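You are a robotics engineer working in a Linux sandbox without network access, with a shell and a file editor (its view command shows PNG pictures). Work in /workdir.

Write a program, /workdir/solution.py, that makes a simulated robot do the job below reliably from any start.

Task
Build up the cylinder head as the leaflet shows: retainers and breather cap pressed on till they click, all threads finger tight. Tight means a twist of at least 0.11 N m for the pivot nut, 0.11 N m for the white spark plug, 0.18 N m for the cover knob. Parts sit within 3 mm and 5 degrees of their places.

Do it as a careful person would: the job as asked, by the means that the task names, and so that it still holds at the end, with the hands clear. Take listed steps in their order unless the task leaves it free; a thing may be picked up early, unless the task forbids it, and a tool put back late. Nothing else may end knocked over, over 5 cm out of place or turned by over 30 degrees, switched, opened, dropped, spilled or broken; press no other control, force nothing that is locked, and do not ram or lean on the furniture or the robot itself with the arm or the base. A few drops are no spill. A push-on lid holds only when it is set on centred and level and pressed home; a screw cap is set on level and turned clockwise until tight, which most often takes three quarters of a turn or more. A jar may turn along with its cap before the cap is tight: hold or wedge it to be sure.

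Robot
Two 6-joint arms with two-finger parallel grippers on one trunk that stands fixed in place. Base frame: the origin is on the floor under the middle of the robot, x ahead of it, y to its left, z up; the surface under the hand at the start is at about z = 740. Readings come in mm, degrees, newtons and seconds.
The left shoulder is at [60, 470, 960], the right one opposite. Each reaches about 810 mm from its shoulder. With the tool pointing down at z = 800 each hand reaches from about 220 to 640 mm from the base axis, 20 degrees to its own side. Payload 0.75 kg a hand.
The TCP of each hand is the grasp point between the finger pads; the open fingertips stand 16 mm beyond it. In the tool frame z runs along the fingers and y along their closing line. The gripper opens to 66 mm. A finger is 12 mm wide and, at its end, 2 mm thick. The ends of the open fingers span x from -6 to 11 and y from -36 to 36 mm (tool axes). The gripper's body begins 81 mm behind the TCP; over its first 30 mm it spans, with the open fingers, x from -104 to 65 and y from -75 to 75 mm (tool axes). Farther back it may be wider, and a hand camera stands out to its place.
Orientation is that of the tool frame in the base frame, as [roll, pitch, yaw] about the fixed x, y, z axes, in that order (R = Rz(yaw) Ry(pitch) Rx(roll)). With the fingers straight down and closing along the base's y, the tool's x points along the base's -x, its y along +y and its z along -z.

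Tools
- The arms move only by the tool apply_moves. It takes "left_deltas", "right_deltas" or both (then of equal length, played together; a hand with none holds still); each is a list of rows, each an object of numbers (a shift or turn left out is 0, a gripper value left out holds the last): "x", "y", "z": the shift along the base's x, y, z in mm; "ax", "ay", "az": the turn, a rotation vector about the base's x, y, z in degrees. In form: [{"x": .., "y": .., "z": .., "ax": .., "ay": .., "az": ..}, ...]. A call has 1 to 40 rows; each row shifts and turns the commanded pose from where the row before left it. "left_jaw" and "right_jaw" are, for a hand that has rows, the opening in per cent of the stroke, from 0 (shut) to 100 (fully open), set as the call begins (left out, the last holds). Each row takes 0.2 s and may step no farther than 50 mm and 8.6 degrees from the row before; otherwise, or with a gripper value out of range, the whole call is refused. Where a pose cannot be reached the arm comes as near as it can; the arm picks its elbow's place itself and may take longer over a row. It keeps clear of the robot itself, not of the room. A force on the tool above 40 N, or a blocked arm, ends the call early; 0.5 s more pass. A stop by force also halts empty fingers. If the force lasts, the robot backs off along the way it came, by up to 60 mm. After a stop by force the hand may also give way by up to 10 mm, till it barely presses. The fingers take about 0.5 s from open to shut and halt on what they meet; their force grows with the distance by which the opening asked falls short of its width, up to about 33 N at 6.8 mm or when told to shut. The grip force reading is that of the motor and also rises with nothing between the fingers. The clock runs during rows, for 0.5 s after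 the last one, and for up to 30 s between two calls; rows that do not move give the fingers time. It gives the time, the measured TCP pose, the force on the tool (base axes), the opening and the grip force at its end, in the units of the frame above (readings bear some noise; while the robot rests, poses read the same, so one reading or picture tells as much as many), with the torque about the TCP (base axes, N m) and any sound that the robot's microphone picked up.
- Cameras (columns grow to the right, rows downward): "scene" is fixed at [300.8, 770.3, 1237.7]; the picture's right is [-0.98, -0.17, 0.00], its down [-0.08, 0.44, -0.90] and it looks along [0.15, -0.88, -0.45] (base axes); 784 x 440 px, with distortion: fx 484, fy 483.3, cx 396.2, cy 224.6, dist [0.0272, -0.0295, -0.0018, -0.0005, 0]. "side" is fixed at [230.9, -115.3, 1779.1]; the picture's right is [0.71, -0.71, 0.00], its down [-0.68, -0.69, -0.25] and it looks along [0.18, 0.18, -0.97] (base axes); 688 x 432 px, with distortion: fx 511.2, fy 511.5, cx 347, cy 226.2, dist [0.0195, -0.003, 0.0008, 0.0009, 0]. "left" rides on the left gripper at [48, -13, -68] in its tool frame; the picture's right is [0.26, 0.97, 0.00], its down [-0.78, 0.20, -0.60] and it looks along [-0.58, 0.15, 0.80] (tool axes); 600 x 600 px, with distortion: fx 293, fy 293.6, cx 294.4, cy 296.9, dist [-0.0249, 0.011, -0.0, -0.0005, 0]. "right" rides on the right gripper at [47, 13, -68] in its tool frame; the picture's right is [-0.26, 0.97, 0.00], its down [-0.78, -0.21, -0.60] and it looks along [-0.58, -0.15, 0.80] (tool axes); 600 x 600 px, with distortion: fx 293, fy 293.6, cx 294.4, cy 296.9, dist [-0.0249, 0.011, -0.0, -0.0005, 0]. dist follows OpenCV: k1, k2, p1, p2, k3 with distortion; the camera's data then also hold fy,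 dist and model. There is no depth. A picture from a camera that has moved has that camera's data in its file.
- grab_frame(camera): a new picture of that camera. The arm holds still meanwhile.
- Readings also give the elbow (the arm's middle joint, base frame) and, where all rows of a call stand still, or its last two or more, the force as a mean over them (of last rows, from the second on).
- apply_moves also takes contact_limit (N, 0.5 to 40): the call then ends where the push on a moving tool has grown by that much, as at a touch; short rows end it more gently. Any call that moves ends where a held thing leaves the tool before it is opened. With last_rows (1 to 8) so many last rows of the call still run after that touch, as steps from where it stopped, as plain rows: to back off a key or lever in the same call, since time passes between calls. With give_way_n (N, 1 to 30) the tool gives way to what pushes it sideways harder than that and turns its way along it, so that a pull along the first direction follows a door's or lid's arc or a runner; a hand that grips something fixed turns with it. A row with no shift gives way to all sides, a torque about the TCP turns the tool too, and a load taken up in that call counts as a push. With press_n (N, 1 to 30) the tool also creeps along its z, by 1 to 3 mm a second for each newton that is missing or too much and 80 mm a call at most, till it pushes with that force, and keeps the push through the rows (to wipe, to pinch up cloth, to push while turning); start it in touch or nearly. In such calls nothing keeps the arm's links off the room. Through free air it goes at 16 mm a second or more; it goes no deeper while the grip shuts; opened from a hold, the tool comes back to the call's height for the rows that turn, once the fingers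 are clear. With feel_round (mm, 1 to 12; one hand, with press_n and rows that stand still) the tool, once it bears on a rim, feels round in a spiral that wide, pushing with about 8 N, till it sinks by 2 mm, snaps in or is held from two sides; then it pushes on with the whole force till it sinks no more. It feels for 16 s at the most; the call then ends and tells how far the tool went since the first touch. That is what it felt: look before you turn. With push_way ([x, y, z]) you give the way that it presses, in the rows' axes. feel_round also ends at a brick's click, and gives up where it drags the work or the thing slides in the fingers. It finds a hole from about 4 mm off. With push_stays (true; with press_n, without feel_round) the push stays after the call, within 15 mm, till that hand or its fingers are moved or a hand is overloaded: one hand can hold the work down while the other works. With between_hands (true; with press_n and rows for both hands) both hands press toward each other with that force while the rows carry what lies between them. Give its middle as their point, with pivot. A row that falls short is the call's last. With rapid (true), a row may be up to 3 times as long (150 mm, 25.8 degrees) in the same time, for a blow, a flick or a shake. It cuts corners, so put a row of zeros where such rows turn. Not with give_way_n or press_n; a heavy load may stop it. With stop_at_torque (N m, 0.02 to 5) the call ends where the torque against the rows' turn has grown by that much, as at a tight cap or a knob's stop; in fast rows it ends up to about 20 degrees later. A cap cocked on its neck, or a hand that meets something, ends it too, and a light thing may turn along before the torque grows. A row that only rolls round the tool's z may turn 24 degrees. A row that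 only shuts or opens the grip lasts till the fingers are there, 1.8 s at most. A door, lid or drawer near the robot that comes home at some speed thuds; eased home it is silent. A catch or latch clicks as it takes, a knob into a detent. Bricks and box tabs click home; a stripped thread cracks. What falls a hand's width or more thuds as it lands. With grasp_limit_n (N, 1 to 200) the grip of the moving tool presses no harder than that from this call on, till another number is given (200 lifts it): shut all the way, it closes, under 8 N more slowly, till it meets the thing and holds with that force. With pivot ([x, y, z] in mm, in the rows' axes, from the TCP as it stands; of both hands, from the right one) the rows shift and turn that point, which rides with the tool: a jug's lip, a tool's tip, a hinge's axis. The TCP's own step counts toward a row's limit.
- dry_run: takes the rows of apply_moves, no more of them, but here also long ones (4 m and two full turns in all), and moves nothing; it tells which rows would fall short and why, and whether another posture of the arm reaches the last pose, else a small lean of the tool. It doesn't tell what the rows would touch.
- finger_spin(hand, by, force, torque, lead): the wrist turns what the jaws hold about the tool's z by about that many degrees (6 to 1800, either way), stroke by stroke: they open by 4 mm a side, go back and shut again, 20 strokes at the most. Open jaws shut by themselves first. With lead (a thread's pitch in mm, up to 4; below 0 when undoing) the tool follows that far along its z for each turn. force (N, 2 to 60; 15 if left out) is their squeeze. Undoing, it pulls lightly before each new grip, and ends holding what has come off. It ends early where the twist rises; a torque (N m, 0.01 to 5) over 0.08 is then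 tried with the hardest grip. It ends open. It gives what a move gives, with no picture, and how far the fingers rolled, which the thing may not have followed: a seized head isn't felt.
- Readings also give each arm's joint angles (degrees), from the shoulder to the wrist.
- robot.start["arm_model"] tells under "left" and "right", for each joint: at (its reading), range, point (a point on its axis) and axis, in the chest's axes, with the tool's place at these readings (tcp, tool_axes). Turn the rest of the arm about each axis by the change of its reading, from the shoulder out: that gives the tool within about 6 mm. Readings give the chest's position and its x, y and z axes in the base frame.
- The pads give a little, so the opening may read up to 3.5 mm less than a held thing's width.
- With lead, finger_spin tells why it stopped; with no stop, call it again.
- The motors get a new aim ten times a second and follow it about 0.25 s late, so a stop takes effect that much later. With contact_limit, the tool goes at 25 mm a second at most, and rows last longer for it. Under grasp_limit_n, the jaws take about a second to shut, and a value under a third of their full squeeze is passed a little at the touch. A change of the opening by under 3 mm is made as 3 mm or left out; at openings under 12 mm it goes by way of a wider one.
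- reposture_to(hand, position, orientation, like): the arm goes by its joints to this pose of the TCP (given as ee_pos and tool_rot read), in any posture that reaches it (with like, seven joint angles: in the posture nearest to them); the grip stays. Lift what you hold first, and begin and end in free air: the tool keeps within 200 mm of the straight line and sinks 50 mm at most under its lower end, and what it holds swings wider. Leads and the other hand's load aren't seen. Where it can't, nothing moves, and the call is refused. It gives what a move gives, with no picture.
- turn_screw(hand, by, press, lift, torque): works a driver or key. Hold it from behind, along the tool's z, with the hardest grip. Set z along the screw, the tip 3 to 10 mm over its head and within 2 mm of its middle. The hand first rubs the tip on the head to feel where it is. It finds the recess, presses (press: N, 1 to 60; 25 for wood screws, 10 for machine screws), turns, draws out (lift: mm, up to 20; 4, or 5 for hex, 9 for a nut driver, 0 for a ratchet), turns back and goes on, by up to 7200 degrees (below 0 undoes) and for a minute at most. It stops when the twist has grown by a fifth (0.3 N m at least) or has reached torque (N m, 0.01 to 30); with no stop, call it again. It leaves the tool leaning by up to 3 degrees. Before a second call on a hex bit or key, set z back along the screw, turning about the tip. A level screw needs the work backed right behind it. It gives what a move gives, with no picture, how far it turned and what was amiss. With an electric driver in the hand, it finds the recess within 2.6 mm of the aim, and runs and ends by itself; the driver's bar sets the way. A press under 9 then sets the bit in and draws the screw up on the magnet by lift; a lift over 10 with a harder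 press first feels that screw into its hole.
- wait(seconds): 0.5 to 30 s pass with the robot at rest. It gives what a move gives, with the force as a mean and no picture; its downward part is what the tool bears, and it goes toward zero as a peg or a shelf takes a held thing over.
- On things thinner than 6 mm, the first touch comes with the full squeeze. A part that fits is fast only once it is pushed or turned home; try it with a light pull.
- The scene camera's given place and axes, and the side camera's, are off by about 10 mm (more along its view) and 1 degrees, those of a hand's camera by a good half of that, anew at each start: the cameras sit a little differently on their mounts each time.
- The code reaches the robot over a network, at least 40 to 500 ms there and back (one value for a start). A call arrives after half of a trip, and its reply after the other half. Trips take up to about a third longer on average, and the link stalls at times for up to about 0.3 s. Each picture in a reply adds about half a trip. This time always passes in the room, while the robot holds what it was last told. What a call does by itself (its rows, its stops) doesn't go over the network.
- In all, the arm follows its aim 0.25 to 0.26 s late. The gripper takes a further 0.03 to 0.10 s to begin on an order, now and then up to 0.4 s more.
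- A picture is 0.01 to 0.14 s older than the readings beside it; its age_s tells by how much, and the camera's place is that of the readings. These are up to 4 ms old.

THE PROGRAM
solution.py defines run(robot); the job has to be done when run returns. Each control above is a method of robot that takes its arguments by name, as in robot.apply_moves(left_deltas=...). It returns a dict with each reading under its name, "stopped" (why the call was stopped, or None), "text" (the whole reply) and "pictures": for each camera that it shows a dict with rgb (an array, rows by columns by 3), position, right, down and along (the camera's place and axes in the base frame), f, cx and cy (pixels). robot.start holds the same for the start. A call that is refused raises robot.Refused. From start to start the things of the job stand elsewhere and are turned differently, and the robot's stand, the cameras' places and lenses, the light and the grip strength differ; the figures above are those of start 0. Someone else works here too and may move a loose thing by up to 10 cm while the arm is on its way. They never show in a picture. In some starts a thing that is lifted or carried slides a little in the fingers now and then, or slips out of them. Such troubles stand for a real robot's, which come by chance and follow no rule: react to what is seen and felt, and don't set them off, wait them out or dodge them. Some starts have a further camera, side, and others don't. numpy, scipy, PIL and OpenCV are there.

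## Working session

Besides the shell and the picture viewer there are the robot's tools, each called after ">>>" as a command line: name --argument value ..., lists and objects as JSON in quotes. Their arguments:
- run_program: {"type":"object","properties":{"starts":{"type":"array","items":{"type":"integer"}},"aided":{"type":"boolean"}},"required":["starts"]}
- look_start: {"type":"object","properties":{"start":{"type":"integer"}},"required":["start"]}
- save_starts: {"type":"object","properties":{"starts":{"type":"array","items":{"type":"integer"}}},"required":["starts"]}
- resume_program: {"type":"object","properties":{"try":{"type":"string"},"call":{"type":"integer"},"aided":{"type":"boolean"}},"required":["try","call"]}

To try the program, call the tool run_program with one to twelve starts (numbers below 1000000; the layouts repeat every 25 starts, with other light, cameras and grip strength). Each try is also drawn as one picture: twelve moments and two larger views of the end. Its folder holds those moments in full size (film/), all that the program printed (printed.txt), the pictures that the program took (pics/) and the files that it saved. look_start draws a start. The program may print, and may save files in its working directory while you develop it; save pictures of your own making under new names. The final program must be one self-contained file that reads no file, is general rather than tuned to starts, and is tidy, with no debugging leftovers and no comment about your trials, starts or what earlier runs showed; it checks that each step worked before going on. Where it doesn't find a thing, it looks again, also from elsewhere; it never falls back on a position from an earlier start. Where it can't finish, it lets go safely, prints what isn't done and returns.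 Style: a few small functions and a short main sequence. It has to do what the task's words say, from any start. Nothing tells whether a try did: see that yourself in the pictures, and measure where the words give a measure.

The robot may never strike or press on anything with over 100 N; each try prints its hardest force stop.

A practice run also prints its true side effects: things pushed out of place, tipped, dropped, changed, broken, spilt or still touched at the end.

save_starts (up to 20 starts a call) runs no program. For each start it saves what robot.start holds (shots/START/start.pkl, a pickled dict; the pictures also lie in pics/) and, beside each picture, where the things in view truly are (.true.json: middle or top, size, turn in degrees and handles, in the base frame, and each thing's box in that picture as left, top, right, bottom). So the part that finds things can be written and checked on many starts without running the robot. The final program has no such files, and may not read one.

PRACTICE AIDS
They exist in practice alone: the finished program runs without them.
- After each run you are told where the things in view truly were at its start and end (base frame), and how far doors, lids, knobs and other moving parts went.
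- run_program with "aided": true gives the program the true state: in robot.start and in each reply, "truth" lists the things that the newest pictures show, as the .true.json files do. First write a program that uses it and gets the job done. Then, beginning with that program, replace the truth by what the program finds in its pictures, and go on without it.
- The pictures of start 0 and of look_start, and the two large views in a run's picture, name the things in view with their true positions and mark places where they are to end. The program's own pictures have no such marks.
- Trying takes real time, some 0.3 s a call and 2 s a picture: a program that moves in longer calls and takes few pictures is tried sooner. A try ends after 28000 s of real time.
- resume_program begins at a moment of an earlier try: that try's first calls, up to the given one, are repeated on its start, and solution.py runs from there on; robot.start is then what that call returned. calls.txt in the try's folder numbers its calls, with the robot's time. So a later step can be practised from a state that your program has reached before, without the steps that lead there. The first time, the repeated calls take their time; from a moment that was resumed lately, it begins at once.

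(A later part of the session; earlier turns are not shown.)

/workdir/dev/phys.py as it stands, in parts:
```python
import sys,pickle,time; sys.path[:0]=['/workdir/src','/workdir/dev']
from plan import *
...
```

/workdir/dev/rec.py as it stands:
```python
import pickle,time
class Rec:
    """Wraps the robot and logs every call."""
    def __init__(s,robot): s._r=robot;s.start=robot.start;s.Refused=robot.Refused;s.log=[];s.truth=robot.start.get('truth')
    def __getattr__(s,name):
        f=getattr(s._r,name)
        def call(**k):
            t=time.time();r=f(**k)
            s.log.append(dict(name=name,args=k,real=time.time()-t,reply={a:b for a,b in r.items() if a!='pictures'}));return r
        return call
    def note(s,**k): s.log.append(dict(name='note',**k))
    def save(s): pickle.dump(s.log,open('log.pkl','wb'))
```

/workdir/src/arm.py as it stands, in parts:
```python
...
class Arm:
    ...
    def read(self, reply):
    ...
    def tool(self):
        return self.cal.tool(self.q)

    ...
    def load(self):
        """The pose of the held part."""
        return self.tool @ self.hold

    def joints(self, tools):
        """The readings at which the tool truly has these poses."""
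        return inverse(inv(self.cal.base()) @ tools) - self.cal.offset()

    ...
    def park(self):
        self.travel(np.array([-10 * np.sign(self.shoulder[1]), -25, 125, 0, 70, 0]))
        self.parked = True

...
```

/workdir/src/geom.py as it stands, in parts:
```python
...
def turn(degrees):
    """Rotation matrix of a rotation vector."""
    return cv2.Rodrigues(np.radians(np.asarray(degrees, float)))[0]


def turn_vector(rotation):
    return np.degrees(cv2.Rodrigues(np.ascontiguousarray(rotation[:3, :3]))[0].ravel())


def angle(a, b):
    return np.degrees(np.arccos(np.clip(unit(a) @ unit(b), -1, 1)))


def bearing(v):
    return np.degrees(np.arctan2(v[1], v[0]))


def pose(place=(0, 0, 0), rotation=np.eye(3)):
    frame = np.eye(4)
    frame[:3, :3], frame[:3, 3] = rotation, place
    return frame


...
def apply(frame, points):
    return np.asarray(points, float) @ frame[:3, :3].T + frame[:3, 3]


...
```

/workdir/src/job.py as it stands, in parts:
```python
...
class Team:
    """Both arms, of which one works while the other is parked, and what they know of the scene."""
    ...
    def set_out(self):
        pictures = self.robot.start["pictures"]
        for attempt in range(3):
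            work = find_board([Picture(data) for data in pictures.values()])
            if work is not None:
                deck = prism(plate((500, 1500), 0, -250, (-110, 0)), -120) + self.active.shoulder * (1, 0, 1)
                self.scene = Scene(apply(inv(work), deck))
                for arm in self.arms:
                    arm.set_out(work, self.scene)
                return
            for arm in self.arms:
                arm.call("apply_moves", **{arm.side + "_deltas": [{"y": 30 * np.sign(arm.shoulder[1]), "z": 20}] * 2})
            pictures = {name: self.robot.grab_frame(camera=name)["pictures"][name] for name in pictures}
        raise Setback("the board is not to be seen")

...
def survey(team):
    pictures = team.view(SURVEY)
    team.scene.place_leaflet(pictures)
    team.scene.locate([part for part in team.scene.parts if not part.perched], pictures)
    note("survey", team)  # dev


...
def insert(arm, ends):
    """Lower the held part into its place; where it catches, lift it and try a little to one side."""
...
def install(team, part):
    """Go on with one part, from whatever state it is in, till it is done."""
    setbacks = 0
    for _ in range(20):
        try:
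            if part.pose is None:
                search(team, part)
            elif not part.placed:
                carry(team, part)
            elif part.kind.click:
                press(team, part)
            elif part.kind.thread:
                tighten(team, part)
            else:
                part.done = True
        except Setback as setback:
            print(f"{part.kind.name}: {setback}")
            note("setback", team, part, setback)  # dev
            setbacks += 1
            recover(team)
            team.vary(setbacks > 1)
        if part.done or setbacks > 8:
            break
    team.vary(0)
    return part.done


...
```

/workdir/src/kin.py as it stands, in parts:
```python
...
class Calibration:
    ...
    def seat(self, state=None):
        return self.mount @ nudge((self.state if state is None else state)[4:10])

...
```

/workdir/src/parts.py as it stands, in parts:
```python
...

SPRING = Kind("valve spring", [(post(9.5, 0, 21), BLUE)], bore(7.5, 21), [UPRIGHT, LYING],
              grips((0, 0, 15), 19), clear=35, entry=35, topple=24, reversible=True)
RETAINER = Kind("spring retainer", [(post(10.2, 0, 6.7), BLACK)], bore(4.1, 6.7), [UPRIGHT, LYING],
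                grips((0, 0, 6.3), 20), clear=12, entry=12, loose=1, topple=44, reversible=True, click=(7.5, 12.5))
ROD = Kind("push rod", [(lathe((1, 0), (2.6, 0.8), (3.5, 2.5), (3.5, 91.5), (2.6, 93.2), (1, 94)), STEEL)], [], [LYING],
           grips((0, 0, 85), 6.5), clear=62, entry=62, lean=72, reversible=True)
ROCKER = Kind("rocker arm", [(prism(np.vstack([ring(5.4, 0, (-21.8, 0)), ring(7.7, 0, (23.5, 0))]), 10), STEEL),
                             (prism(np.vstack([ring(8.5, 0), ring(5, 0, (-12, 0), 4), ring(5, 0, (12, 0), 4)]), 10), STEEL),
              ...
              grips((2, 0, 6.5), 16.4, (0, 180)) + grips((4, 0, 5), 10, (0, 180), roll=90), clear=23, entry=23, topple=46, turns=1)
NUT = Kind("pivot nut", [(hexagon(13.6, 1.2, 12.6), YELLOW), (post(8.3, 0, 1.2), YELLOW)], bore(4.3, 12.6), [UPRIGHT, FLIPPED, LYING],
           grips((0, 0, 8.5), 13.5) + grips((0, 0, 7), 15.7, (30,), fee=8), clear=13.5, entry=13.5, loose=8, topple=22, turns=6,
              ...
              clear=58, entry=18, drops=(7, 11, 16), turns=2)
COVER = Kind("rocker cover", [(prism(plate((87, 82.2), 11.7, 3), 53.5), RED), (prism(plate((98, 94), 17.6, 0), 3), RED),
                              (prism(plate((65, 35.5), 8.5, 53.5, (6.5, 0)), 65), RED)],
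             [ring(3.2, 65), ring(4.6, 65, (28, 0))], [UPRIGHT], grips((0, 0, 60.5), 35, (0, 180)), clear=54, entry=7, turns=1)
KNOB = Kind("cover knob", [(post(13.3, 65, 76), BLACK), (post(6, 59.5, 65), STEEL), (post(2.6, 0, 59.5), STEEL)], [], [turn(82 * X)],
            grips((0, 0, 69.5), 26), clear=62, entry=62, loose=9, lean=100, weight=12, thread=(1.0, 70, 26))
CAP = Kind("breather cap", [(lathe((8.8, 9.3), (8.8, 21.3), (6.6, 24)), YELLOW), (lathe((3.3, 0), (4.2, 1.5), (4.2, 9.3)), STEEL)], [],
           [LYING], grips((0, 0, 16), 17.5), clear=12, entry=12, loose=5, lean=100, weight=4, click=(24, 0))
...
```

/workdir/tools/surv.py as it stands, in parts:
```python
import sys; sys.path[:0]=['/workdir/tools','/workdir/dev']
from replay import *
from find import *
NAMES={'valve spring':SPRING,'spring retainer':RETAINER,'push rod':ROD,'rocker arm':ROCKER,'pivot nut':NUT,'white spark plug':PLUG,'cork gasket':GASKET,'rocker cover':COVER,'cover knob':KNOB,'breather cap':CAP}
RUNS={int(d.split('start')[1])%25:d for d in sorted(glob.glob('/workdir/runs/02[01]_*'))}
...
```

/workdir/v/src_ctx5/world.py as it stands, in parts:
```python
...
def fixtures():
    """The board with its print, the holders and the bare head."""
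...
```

```bash
cd /workdir; cat > dev/harness.py <<'EOF'
"""Dev wrapper: runs job.py with logging, state saving and resuming. Config in dev/config.py."""
import sys,pickle,time,os,traceback,io; sys.path[:0]=['/workdir/src','/workdir/dev']
import job
from job import *
from rec import Rec
np.set_printoptions(suppress=True,linewidth=250,precision=1)
NAMES={'valve spring':SPRING,'spring retainer':RETAINER,'push rod':ROD,'rocker arm':ROCKER,'pivot nut':NUT,'white spark plug':PLUG,'cork gasket':GASKET,'rocker cover':COVER,'cover knob':KNOB,'breather cap':CAP}
KINDS={k.name:k for k in NAMES.values()}
class W: first=0;log=None;robot=None;H=None;team=None;t0=time.time();pics={}
def ncalls(): return W.first+sum(e['name']!='note' for e in W.robot.log)
def simtime():
    for e in W.robot.log[::-1]:
        if e['name']!='note' and 'time_s' in e['reply']: return e['reply']['time_s']
    return 0
def say(*a):
    if W.log is None: W.log=open('log.txt','w')
    print(ncalls(),*a,file=W.log,flush=True)
def things(t): return t['things'] if isinstance(t,dict) else (t or [])
def truth():
    for e in W.robot.log[::-1]:
        if e['name']=='grab_frame': return things(e['reply'].get('truth'))
    return things(W.robot.start.get('truth'))
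def head():
    for t in truth():
        if 'head' in t['name'] and 'cyl' in t['name']: W.H=np.r_[t['centre'][:2],750];W.yaw=t['yaw']+90
def work(c): return turn(-getattr(W,'yaw',0)*Z)@(np.array(c)-W.H)
def told(kind,frame):
    if W.H is None or frame is None: return ''
    at=apply(frame,kind.middle);c=[t for t in truth() if NAMES.get(t['name']) is kind]
    if not c: return '|unseen'
    t=min(c,key=lambda t:norm(work(t['centre'])-at));return f"|true {work(t['centre'])} err {at-work(t['centre'])} yaw {(t['yaw']+270)%360-180:.0f} tilt {t['tilt']}"
def show(p): return 'None' if p is None else f"{p[:3,3]} tilt {angle(p[:3,2],Z):.1f} yaw {bearing(p[:,0]):.0f}"
def state(arm):
    r,s=arm.reply,arm.side
    return f"F {r[s+'_force']} T {r[s+'_wrist_torque']} gap {arm.gap} {r['stopped'] or ''} {r.get('heard') or ''}"
def lean_of(g): return round(np.degrees(np.arctan2(-g.tool[2,0],-g.tool[2,2])))
def short(part): return part.kind.name.split()[-1]
class P(pickle.Pickler):
    def persistent_id(s,o):
        if isinstance(o,Kind): return ('kind',o.name)
        if o is W.robot: return ('robot',)
        if isinstance(o,Shape): return ('fix',)
        if isinstance(o,np.ndarray) and o.size>100000: return ('none',)
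class U(pickle.Unpickler):
    def persistent_load(s,p): return KINDS[p[1]] if p[0]=='kind' else W.robot if p[0]=='robot' else fixtures() if p[0]=='fix' else None
def save(team):
    with open(f'state_{ncalls()}.pkl','wb') as f: P(f).dump((ncalls(),W.H,team))
def hook(tag,*a):
    try: head();hook_(tag,*a)
    except Exception: say('hook error',tag,traceback.format_exc())
def hook_(tag,*a):
    if tag=='look':
        arm,p,part=a
        W.robot.note(pose=p.pose,seat=arm.cal.seat(),tool=arm.tool,gap=arm.gap,share=p.share,hold=arm.hold if arm.held else None,held=arm.held and arm.held.kind.name,side=arm.side,
                     parts=[(q.kind.name,q.pose) for q in arm.scene.parts if q.pose is not None and q is not arm.held],call=ncalls(),q=arm.q)
        if p.share is None or p.share<.66: say('  weak look',arm.side,p.share)
    elif tag=='step':
        team,part=a;save(team);W.robot.save();say(f'== {short(part)}#{team.scene.parts.index(part)} placed={part.placed} t={simtime():.0f} real={time.time()-W.t0:.0f} cpu={time.process_time():.0f}')
    elif tag in('survey','search'):
        say(tag)
        for q in a[0].scene.parts if tag=='survey' else a[1:]:
            if not q.perched: say('   ',short(q),show(q.pose),f"{getattr(q,'score',0):.2f}")
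    elif tag=='plan':
        part,plan=a;say(' plan',short(part),plan.arm.side,f'cost {plan.cost:.0f} lean {lean_of(plan.grasp)} w {plan.grasp.width} gap {plan.grasp.gap} final {plan.ends.final} tilt {angle((plan.start@plan.grasp.tool)[:3,2],-Z):.0f}')
    elif tag in('confirm','aside'): part=a[0];say(' '+tag,show(part.pose),f"{getattr(part,'score',0):.2f}",told(part.kind,part.pose))
    elif tag=='near': part,share,miss=a;say('  near',f'{share:.2f} miss {miss}',told(part.kind,part.pose))
    elif tag=='gauge':
        arm,share,slid=a;d=inv(arm.grasp)@arm.hold
        W.robot.note(hold=arm.hold,call=ncalls())
        say('  gauge',f'{share:.2f}','SLID' if slid else '',show(arm.load),f'dhold {d[:3,3]} {turn_vector(d)} gap {arm.gap}',told(arm.held.kind,arm.load))
    elif tag=='inspect': part,share=a;say(' inspect',f'{share:.2f}',part.placed,show(part.pose),told(part.kind,part.pose))
    elif tag=='setback': say('!! SETBACK',short(a[1]),a[2],state(a[0].active))
    elif tag=='stroke': arm,part,tools=a;say(' stroke',arm.side,15*(len(tools)-1),f'lean {angle(tools[0][:3,2],-Z):.0f}',arm.joints(part.pose@tools[0]),arm.joints(part.pose@tools[-1]))
    elif tag=='tight': say(' tight',show(a[1].pose),told(a[1].kind,a[1].pose))
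    else: say('  '+tag,*[f'{apply(x.tool,PAD)} roll {x.q[5]:.1f} '+state(x) if isinstance(x,Arm) else told(x.kind,x.pose) if isinstance(x,Part) else round(x,2) if isinstance(x,float) else x for x in a])
HOOK[0]=hook
def run(robot):
    C={};exec(open('/workdir/dev/config.py').read(),globals(),C)
    W.robot=robot=Rec(robot)
    try:
        if C.get('RESUME'):
            W.first,W.H,team=U(open('/workdir/runs/%s/state_%d.pkl'%C['RESUME'],'rb')).load();robot.note(first=W.first)
            r=robot.wait(seconds=.5)
            for a in team.arms: a.read(r)
        else:
            head();team=Team(robot);team.set_out();survey(team)
        W.team=team
        if 'script' in C: return C['script'](team)
        parts=team.scene.parts
        for n in C.get('ONLY') or range(len(parts)):
            if not parts[n].done and not install(team,parts[n]) and not C.get('GO_ON'): break
        save(team);team.active.park()
        left=[short(p) for p in parts if not p.done];say(f'END t={simtime():.0f} real={time.time()-W.t0:.0f} not done:',left);print('not done',left)
    except Exception: say(traceback.format_exc());print(traceback.format_exc()[-600:])
    finally: robot.save()
EOF
cat > solution.py <<'EOF'
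import sys; sys.path.insert(0,'/workdir/dev')
from harness import run
EOF
cat > dev/config.py <<'EOF'
ONLY=[10,11,12,13,14]
GO_ON=True
EOF
python3 - <<'EOF'
import re
s=open('/workdir/src/job.py').read()
s=s.replace("""    for _ in range(20):
        try:
""","""    for _ in range(20):
        note("step", team, part)  # dev
        try:
""")
open('/workdir/src/job.py','w').write(s)
EOF
python3 -c "
import sys; sys.path.insert(0,'dev'); import harness
import json,glob
print(set(t['name'] for f in glob.glob('shots/3/pics/*.true.json') for t in harness.things(json.load(open(f)))))"; cat v/pa.txt v/pb.txt | cut -c1-420
```

```text
{'white spark plug', 'rocker arm', 'breather cap', 'pivot nut', 'cylinder head', 'spring retainer', 'cover knob', 'valve spring', 'rocker cover', 'push rod', 'cork gasket'}
0 [505.   0.] spr:l7/18 spr:r7/18 ret:l8/18 p25 ret: !!no hand can take the spring retainer rod:l13/36 rod:l16/45 arm:l33/0(-80,235,0)>l15/36 arm: !!no hand can take the rocker arm nut:l9/27 sl60/24 nut:l13/27 sr60/24 plu:r42/108(3,-265,95)>r18/-45 sr120/24 gas:r22/18d11 cov: !!no hand can take the rocker cover kno:r15/36 sr60/36 cap:r39/99(-68,-286,90)>r18/54 p41 30s
1 [ 455. -150.] spr:r5/0 spr:r4/9 ret:l20/45 p9 ret:r6/9 p9 rod:r8/27 rod:r14/36 arm:r14/36 arm: !!no hand can take the rocker arm nut:l18/45 sr240/0 nut:l25/0(-134,156,0)>r4/0 sr240/0 plu:r28/-72 sr240/0 gas:r17/0d11 cov:r4/0 kno:r11/27 sr240/0 cap:r21/54 p9 32s
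2 [ 455. -200.] spr:r4/0 spr:r4/0 ret:r7/0 p9 ret:r5/0 p9 rod:r6/18 rod:r8/27 arm:r32/27(-123,144,0)>r6/0 arm:r8/0 nut:r19/45 sr240/0 nut:l23/0(-134,195,0)>r4/0 sr240/0 plu:r17/-63 sr240/0 gas:r16/0d11 cov:r3/0 kno:r22/-81 sr240/0 cap: !!no hand can take the breather cap 32s
3 [405. 100.] spr:l4/0 spr:l5/0 ret:l6/0 p9 ret:l6/0 p9 rod:l4/0 rod:l4/0 arm:l6/0 arm:l8/27 nut:l4/0 sl240/0 nut:l4/0 sl240/0 plu: !!no hand can take the spark plug gas:l21/18d11 cov:l38/-54(-121,299,0)>l3/0 kno:r35/108(-17,-337,82)>r16/54 sl240/0 cap: !!no hand can take the breather cap 35s
4 [ 505. -150.] spr:r5/0 spr:r8/27 ret:r6/9 p9 ret: !!no hand can take the spring retainer rod:r14/36 rod:l224/54(-175,236,90)>r19/-63 arm: !!no hand can take the rocker arm arm:r37/36(-4,-262,0)>r5/0 nut:l23/0(-134,156,0)>r5/9 sr120/6 nut:l23/0(-134,156,0)>r5/0 sr240/0 plu: !!no hand can take the spark plug gas:r22/18d11 cov:r6/-9 kno:r41/117(-17,-337,82)>r16/45 sr120/6 cap: !!no hand can take the breather cap 37s
5 [ 455. -150.] spr:r5/0 spr:r5/9 ret:r5/0 p9 ret:r6/18 p9 rod:r8/27 rod:r14/36 arm: !!no hand can take the rocker arm arm: !!no hand can take the rocker arm nut:l18/45 sr240/0 nut:l23/0(-134,156,0)>r4/0 sr240/0 plu:r23/81 sr240/0 gas:r17/0d11 cov:r3/0 kno:r52/-117(54,-266,82)>r16/45 sr240/0 cap: !!no hand can take the breather cap 30s
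6 [ 455. -150.] spr:r5/0 spr:r4/0 ret:r5/0 p9 ret: !!no hand can take the spring retainer rod:r8/27 rod:r14/36 arm:r6/0 arm: !!no hand can take the rocker arm nut:l18/45 sr240/0 nut:l23/0(-134,156,0)>r4/0 sr240/0 plu:r16/-54 sr240/0 gas:r17/0d11 cov:r5/0 kno:r25/90 sr240/0 cap:r21/-63 p9 26s
7 [ 455. -100.] spr:l12/27 spr:r5/0 ret:r9/9 p9 ret:r14/36 p9 rod:r14/36 rod:l25/54 arm:l33/9(-136,104,0)>r6/9 arm:l26/0(-136,104,0)>r6/0 nut:l13/36 sr180/6 nut:l17/45 sr240/0 plu:r77/99 sr240/0 gas:r19/9d11 cov:r5/9 kno:r16/-45 sr180/6 cap:r29/-81 p17 32s
8 [455. -50.] spr:r7/18 spr:l10/27 ret:r6/9 p17 ret: !!no hand can take the spring retainer rod:l13/36 rod:l16/45 arm:l27/0(-134,102,0)>r9/18 arm: !!no hand can take the rocker arm nut:l10/27 sr120/24 nut:l13/36 sr120/6 plu:r18/-45 sr240/0 gas:r21/18d11 cov:r6/18 kno:r26/90 sr120/18 cap:r39/90 p25 30s
9 [455. -50.] spr:l12/27 spr:r6/18 ret:r6/9 p17 ret:l12/27 p9 rod:l13/36 rod:l16/45 arm:l15/36 arm:l27/9(-133,50,0)>r9/9 nut:l10/27 sr120/24 nut:l12/36 sr120/6 plu:r41/81 sr240/0 gas:r21/18d11 cov:r7/18 kno:r16/36 sr120/18 cap:r20/-45 p25 29s
10 [455. -50.] spr:l8/18 spr:l16/36 ret:r7/9 p17 ret:l12/27 p9 rod:l13/36 rod:l16/45 arm:r10/18 arm:l26/0(-136,103,0)>r7/9 nut:l10/27 sr120/24 nut:l13/36 sr120/6 plu:r21/-72 sr240/0 gas:r21/18d11 cov:r9/-18 kno: !!no hand can take the cover knob cap:r26/45 p25 26s
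11 [ 405. -200.] spr:r5/0 spr:r5/0 ret:r6/0 p9 ret:r6/0 p9 rod:r4/9 rod:r6/18 arm:l26/9(-81,128,0)>r5/0 arm:r6/0 nut:r6/18 sr240/0 nut:l23/0(-82,195,0)>r4/0 sr240/0 plu:r23/-72 sr240/0 gas:r16/0d11 cov:r6/0 kno:r21/-72 sr240/0 cap:r21/63 p9 25s
13 [455.  50.] spr:l5/0 spr:l6/9 ret:l6/0 p9 ret:l7/9 p17 rod:l6/18 rod:l8/18 arm:l7/9 arm:l9/18 nut:l6/9 sl120/6 nut:l8/9 sl120/24 plu:r43/117(61,-351,95)>r17/54 sl240/0 gas:r23/27d11 cov: !!no hand can take the rocker cover kno: !!no hand can take the cover knob cap:r21/45 p25 25s
15 [455. -50.] spr:r6/9 spr:r5/0 ret:l9/18 p17 ret:l12/27 p9 rod:l13/36 rod:l16/45 arm:l27/0(-134,102,0)>r9/18 arm: !!no hand can take the rocker arm nut:l9/27 sr120/24 nut:l13/36 sr120/6 plu:r17/-54 sr240/0 gas:r21/18d11 cov:r6/18 kno: !!no hand can take the cover knob cap: !!no hand can take the breather cap 28s
16 [455. -50.] spr:r6/9 spr:r5/0 ret:l9/18 p17 ret:l97/18(-134,52,0)>r6/0 p9 rod:l13/36 rod:l16/45 arm:l16/36 arm: !!no hand can take the rocker arm nut:l9/27 sr120/24 nut:l12/36 sr120/6 plu:r37/90 sr240/0 gas:r21/18d11 cov:r7/18 kno:r25/-81 sr120/18 cap: !!no hand can take the breather cap 34s
17 [405. 100.] spr:l4/0 spr:l35/-90(79,316,90)>l17/45 ret:l5/0 p9 ret:l6/0 p9 rod:l4/0 rod:l4/0 arm:l6/0 arm:l8/9 nut:l4/0 sl240/0 nut:l4/0 sl240/0 plu:r102/99 sl240/0 gas:l21/18d11 cov: !!no hand can take the rocker cover kno:r18/45 sl240/0 cap: !!no hand can take the breather cap 43s
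18 [455.   0.] spr:l7/9 spr:l8/18 ret:l7/9 p17 ret: !!no hand can take the spring retainer rod:l9/27 rod:l13/36 arm:l9/18 arm: !!no hand can take the rocker arm nut:l7/18 sl120/30 nut:l9/27 sr120/30 plu:r24/81 sl120/6 gas:r21/18d11 cov:r13/36 kno: !!no hand can take the cover knob cap:r87/-108(2,-296,90)>r18/45 p33 27s
19 [ 455. -250.] spr:r4/0 spr:r4/0 ret:r5/9 p9 ret:r5/0 p9 rod:r4/9 rod:r6/18 arm:r9/0 arm: !!no hand can take the rocker arm nut:r8/27 sr240/0 nut:r9/27 sr240/0 plu:r46/-108(-153,125,95)>r22/-81 sr240/0 gas:r16/0d11 cov:r5/0 kno:r26/-81 sr240/0 cap: !!no hand can take the breather cap 36s
20 [ 455. -200.] spr:r5/0 spr:r4/0 ret:r5/0 p9 ret:r6/9 p9 rod:r6/18 rod:r8/27 arm:r42/-45(-122,249,0)>r8/-9 arm:r6/0 nut:l25/18(-134,143,0)>r4/0 sr240/0 nut:r8/27 sr240/0 plu: !!no hand can take the spark plug gas:r16/0d11 cov:r3/0 kno:r13/-54 sr240/0 cap:r26/-81 p9 28s
21 [ 405. -100.] spr:r7/18 spr:l32/36 ret:l11/27 p9 ret: !!no hand can take the spring retainer rod:r9/27 rod:r15/45 arm:r9/0 arm:l27/9(-71,155,0)>r6/9 nut:l10/27 sr240/0 nut:l13/36 sr240/0 plu:r16/-45 sr240/0 gas:r16/0d11 cov:r4/0 kno:r21/36 sr240/0 cap:r31/-72 p9 35s
22 [ 455. -150.] spr:r5/0 spr:r4/0 ret:r10/27 p9 ret:l34/54 p9 rod:r8/27 rod:r14/36 arm:r8/18 arm: !!no hand can take the rocker arm nut:l17/45 sr240/0 nut:r17/45 sr240/0 plu: !!no hand can take the spark plug gas:r17/0d11 cov:r6/0 kno:r22/-45 sr240/0 cap:r28/-81 p9 26s
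23 [455.  50.] spr:l5/0 spr:l5/9 ret:l6/0 p9 ret:l6/9 p17 rod:l6/18 rod:l8/18 arm:l7/9 arm:l48/-126(-58,161,46)>l44/-117(12,277,46)>l44/-117(12,277,46)>l44/-117(12,277,46)> nut:l6/9 sl120/6 nut:l8/9 sl120/24 plu:r40/108(9,-338,95)>r18/-54 sl240/0 gas:r25/27d11 cov:r20/-54 kno:r20/-63 sl120/18 cap: !!no hand can take the breather cap 33s
24 [ 455. -150.] spr:r5/0 spr: !!no hand can take the valve spring ret:r6/9 p9 ret:r7/18 p9 rod:r8/27 rod:r14/36 arm:l30/27(-133,24,0)>r7/0 arm:l25/9(-134,102,0)>r5/0 nut:l19/45 sr240/0 nut:l24/18(-134,104,0)>r5/0 sr240/0 plu:r23/81 sr240/0 gas:r17/0d11 cov:r5/0 kno:r25/-72 sr240/0 cap:r24/-63 p9 30s
```

```bash
cd /workdir; cat > dev/config.py <<'EOF'
S=int(os.getcwd().split('start')[-1].split('_')[0])
ONLY=[10,11,12,13,14] if S in(26,36,46) else None
GO_ON=True
EOF
sed -i '1a import os; os.environ["OMP_NUM_THREADS"]=os.environ["OPENBLAS_NUM_THREADS"]="1"' solution.py; cat solution.py
```

```text
import sys; sys.path.insert(0,'/workdir/dev')
import os; os.environ["OMP_NUM_THREADS"]=os.environ["OPENBLAS_NUM_THREADS"]="1"
from harness import run
```

>>> run_program --starts '[26,36,46,34]' --aided true

```text
start 26: the program ran to its end; ended at 963 s after 454 calls; force stops 0; side effects: none; picture: runs/022_start26/film.png
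truly, at the start (base frame, mm): valve spring middle [342.0, -79.0, 761.0], turned -61.0 degrees; push rod middle [535.0, 0.0, 797.0], turned -90.0 degrees; rocker arm middle [480.0, 33.0, 757.0], turned -19.0 degrees; valve spring middle [383.0, 8.0, 761.0], turned 124.0 degrees; push rod middle [535.0, 50.0, 797.0], turned -90.0 degrees; rocker arm middle [574.0, -28.0, 757.0], turned -156.0 degrees; cork gasket middle [380.0, -315.0, 760.0], turned -90.0 degrees; rocker cover middle [503.0, -463.0, 783.0], turned 162.0 degrees; spring retainer middle [348.0, -178.0, 754.0], turned -79.0 degrees; pivot nut middle [416.0, 175.0, 757.0], turned -73.0 degrees; spring retainer middle [472.0, -38.0, 754.0], turned 139.0 degrees; pivot nut middle [360.0, 220.0, 750.0], turned -87.0 degrees; white spark plug middle [514.0, -264.0, 761.0], turned -52.0 degrees; cover knob middle [581.0, -227.0, 755.0], turned -4.0 degrees; breather cap middle [454.0, -262.0, 759.0], turned -102.0 degrees; cylinder head middle [455.0, -150.0, 824.0], turned -90.0 degrees
truly, at the end (base frame, mm): valve spring middle [342.0, -78.0, 761.0], turned -61.0 degrees; push rod middle [535.0, 1.0, 797.0], turned -90.0 degrees; rocker arm middle [480.0, 33.0, 757.0], turned -19.0 degrees; valve spring middle [383.0, 9.0, 761.0], turned 124.0 degrees; push rod middle [535.0, 51.0, 797.0], turned -90.0 degrees; rocker arm middle [574.0, -27.0, 757.0], turned -156.0 degrees; cork gasket middle [474.0, -149.0, 850.0], turned -90.0 degrees; rocker cover middle [474.0, -148.0, 885.0], turned -90.0 degrees; spring retainer middle [348.0, -177.0, 754.0], turned -79.0 degrees; pivot nut middle [416.0, 176.0, 757.0], turned -73.0 degrees; spring retainer middle [472.0, -37.0, 754.0], turned 139.0 degrees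; pivot nut middle [362.0, 221.0, 750.0], turned -77.0 degrees; white spark plug middle [402.0, -148.0, 870.0], turned -152.0 degrees; cover knob middle [474.0, -149.0, 898.0], turned 80.0 degrees; breather cap middle [502.0, -149.0, 920.0], turned 63.0 degrees; cylinder head middle [456.0, -149.0, 824.0], turned -90.0 degrees
spark plug: the spark plug does not sit right
spark plug: the spark plug does not sit right
gasket: stopped in row 3 (right hand): the held thing left the tool; the commanded pose is now the measured one
breather cap: the breather cap is not where it was
breather cap: the breather cap does not sit right
not done ['spring', 'spring', 'retainer', 'retainer', 'rod', 'rod', 'arm', 'arm', 'nut', 'nut']

start 36: the program ran to its end; ended at 545 s after 348 calls; force stops 0; side effects: rocker gasket is still touched; picture: runs/022_start36/film.png
truly, at the start (base frame, mm): valve spring middle [299.0, -95.0, 761.0], turned -171.0 degrees; push rod middle [485.0, -50.0, 797.0], turned -90.0 degrees; rocker arm middle [372.0, -14.0, 757.0], turned 74.0 degrees; valve spring middle [473.0, -83.0, 761.0], turned 131.0 degrees; push rod middle [485.0, 0.0, 797.0], turned -90.0 degrees; rocker arm middle [443.0, 9.0, 757.0], turned 38.0 degrees; cork gasket middle [330.0, -365.0, 760.0], turned -90.0 degrees; rocker cover middle [474.0, -520.0, 783.0], turned 115.0 degrees; spring retainer middle [340.0, -79.0, 754.0], turned 22.0 degrees; pivot nut middle [387.0, 147.0, 757.0], turned 45.0 degrees; spring retainer middle [287.0, -249.0, 754.0], turned -178.0 degrees; pivot nut middle [362.0, 66.0, 757.0], turned 84.0 degrees; white spark plug middle [550.0, -207.0, 750.0], turned 48.0 degrees; cover knob middle [550.0, -351.0, 749.0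], turned 15.0 degrees; breather cap middle [426.0, -408.0, 759.0], turned -53.0 degrees; cylinder head middle [405.0, -200.0, 824.0], turned -90.0 degrees
truly, at the end (base frame, mm): valve spring middle [299.0, -95.0, 761.0], turned -171.0 degrees; push rod middle [485.0, -50.0, 797.0], turned -90.0 degrees; rocker arm middle [372.0, -14.0, 757.0], turned 74.0 degrees; valve spring middle [473.0, -83.0, 761.0], turned 131.0 degrees; push rod middle [485.0, 0.0, 797.0], turned -90.0 degrees; rocker arm middle [443.0, 9.0, 757.0], turned 37.0 degrees; cork gasket middle [432.0, -193.0, 947.0], turned -90.0 degrees; rocker cover middle [474.0, -520.0, 783.0], turned 115.0 degrees; spring retainer middle [340.0, -79.0, 754.0], turned 22.0 degrees; pivot nut middle [387.0, 147.0, 757.0], turned 45.0 degrees; spring retainer middle [287.0, -249.0, 754.0], turned -178.0 degrees; white spark plug middle [351.0, -200.0, 870.0], turned -46.0 degrees; cover knob middle [550.0, -351.0, 749.0], turned 15.0 degrees; breather cap middle [426.0, -408.0, 760.0], turned -53.0 degrees; cylinder head middle [405.0, -200.0, 824.0], turned -90.0 degrees; engine leaflet middle [675.0, -200.0, 873.0], turned -90.0 degrees
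spark plug: the spark plug does not sit right
spark plug: the spark plug does not sit right
spark plug: the fingers did not close on the spark plug
spark plug: the fingers did not close on the spark plug
gasket: the gasket does not go in
ne, arm.held))
                   ~~~~~~~~~~^^^^^^^^^^^^^^^^^^^^^^^^^^^^^
  File "/workdir/src/plan.py", line 102, in aside_ends
    stands = [(spot, turn(yaw * Z), rest) for spot in free_spots(arms, scene, part) for yaw in range(0, 360, 30) for rest in rests]
                                                      ~~~~~~~~~~^^^^^^^^^^^^^^^^^^^
  File "/workdir/src/plan.py", line 91, in free_spots
    for cost, count in ((np.maximum(*reach), 4), (reach[0], 6), (reach[1], 8)):
                         ~~~~~~~~~~^^^^^^^^
TypeError: maximum() takes from 2 to 3 positional arguments but 1 were given

start 46: the program ran to its end; ended at 580 s after 325 calls; force stops 0; side effects: rocker gasket is still touched; picture: runs/022_start46/film.png
truly, at the start (base frame, mm): valve spring middle [298.0, 88.0, 761.0], turned 150.0 degrees; push rod middle [485.0, 50.0, 797.0], turned -90.0 degrees; rocker arm middle [276.0, -112.0, 757.0], turned -157.0 degrees; valve spring middle [512.0, 111.0, 761.0], turned -86.0 degrees; push rod middle [485.0, 100.0, 797.0], turned -90.0 degrees; rocker arm middle [385.0, 50.0, 757.0], turned -162.0 degrees; cork gasket middle [330.0, -265.0, 760.0], turned -90.0 degrees; rocker cover middle [381.0, -458.0, 783.0], turned -29.0 degrees; spring retainer middle [439.0, 24.0, 754.0], turned 114.0 degrees; pivot nut middle [505.0, 159.0, 757.0], turned -110.0 degrees; spring retainer middle [520.0, 35.0, 754.0], turned -1.0 degrees; pivot nut middle [362.0, 138.0, 757.0], turned 59.0 degrees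; white spark plug middle [426.0, -317.0, 762.0], turned 160.0 degrees; cover knob middle [489.0, -342.0, 759.0], turned -13.0 degrees; breather cap middle [511.0, -212.0, 759.0], turned 155.0 degrees; cylinder head middle [405.0, -100.0, 824.0], turned -90.0 degrees
truly, at the end (base frame, mm): valve spring middle [298.0, 88.0, 761.0], turned 150.0 degrees; push rod middle [485.0, 50.0, 797.0], turned -90.0 degrees; rocker arm middle [276.0, -112.0, 757.0], turned -157.0 degrees; valve spring middle [512.0, 111.0, 761.0], turned -86.0 degrees; push rod middle [485.0, 100.0, 797.0], turned -90.0 degrees; rocker arm middle [385.0, 50.0, 757.0], turned -162.0 degrees; cork gasket middle [436.0, -81.0, 972.0], turned -90.0 degrees; rocker cover middle [381.0, -458.0, 783.0], turned -29.0 degrees; spring retainer middle [439.0, 24.0, 754.0], turned 114.0 degrees; pivot nut middle [505.0, 159.0, 757.0], turned -110.0 degrees; spring retainer middle [520.0, 35.0, 754.0], turned -1.0 degrees; pivot nut middle [362.0, 138.0, 757.0], turned 59.0 degrees; white spark plug middle [351.0, -100.0, 870.0], turned -105.0 degrees; cover knob middle [490.0, -340.0, 759.0], turned 35.0 degrees; breather cap middle [510.0, -215.0, 760.0], turned -119.0 degrees; cylinder head middle [405.0, -100.0, 824.0], turned -90.0 degrees
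spark plug: the spark plug does not sit right
gasket: the gasket does not go in
ne, arm.held))
                   ~~~~~~~~~~^^^^^^^^^^^^^^^^^^^^^^^^^^^^^
  File "/workdir/src/plan.py", line 102, in aside_ends
    stands = [(spot, turn(yaw * Z), rest) for spot in free_spots(arms, scene, part) for yaw in range(0, 360, 30) for rest in rests]
                                                      ~~~~~~~~~~^^^^^^^^^^^^^^^^^^^
  File "/workdir/src/plan.py", line 91, in free_spots
    for cost, count in ((np.maximum(*reach), 4), (reach[0], 6), (reach[1], 8)):
                         ~~~~~~~~~~^^^^^^^^
TypeError: maximum() takes from 2 to 3 positional arguments but 1 were given

start 34: the program ran to its end; ended at 259 s after 182 calls; force stops 0; side effects: rocker spring0 is still touched; picture: runs/022_start34/film.png
truly, at the start (base frame, mm): valve spring middle [308.0, 81.0, 761.0], turned -2.0 degrees; push rod middle [535.0, 100.0, 797.0], turned -90.0 degrees; rocker arm middle [460.0, 89.0, 757.0], turned 11.0 degrees; valve spring middle [564.0, 75.0, 761.0], turned -135.0 degrees; push rod middle [535.0, 150.0, 797.0], turned -90.0 degrees; rocker arm middle [392.0, 100.0, 757.0], turned 159.0 degrees; cork gasket middle [380.0, -215.0, 760.0], turned -90.0 degrees; rocker cover middle [421.0, -353.0, 783.0], turned 167.0 degrees; spring retainer middle [375.0, 160.0, 754.0], turned 115.0 degrees; pivot nut middle [321.0, 290.0, 757.0], turned 126.0 degrees; spring retainer middle [345.0, -39.0, 754.0], turned 12.0 degrees; pivot nut middle [536.0, 211.0, 757.0], turned -52.0 degrees; white spark plug middle [508.0, -266.0, 761.0], turned 176.0 degrees; cover knob middle [603.0, -208.0, 749.0], turned 18.0 degrees; breather cap middle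 [562.0, -150.0, 759.0], turned 58.0 degrees; cylinder head middle [455.0, -50.0, 824.0], turned -90.0 degrees
truly, at the end (base frame, mm): valve spring middle [452.0, -32.0, 902.0], turned 128.0 degrees; push rod middle [535.0, 100.0, 797.0], turned -90.0 degrees; rocker arm middle [460.0, 89.0, 757.0], turned 11.0 degrees; valve spring middle [564.0, 75.0, 761.0], turned -135.0 degrees; push rod middle [535.0, 150.0, 797.0], turned -90.0 degrees; rocker arm middle [392.0, 100.0, 757.0], turned 159.0 degrees; cork gasket middle [380.0, -215.0, 760.0], turned -90.0 degrees; rocker cover middle [421.0, -353.0, 783.0], turned 167.0 degrees; spring retainer middle [375.0, 160.0, 754.0], turned 115.0 degrees; pivot nut middle [321.0, 290.0, 757.0], turned 126.0 degrees; spring retainer middle [345.0, -39.0, 754.0], turned 12.0 degrees; pivot nut middle [536.0, 211.0, 757.0], turned -52.0 degrees; white spark plug middle [508.0, -266.0, 761.0], turned 176.0 degrees; cover knob middle [603.0, -208.0, 749.0], turned 18.0 degrees; breather cap middle [564.0, -151.0, 760.0], turned -29.0 degrees; cylinder head middle [455.0, -50.0, 824.0], turned -90.0 degrees
valve spring: the valve spring does not go in
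ne, arm.held))
                   ~~~~~~~~~~^^^^^^^^^^^^^^^^^^^^^^^^^^^^^
  File "/workdir/src/plan.py", line 102, in aside_ends
    stands = [(spot, turn(yaw * Z), rest) for spot in free_spots(arms, scene, part) for yaw in range(0, 360, 30) for rest in rests]
                                                      ~~~~~~~~~~^^^^^^^^^^^^^^^^^^^
  File "/workdir/src/plan.py", line 91, in free_spots
    for cost, count in ((np.maximum(*reach), 4), (reach[0], 6), (reach[1], 8)):
                         ~~~~~~~~~~^^^^^^^^
TypeError: maximum() takes from 2 to 3 positional arguments but 1 were given
```

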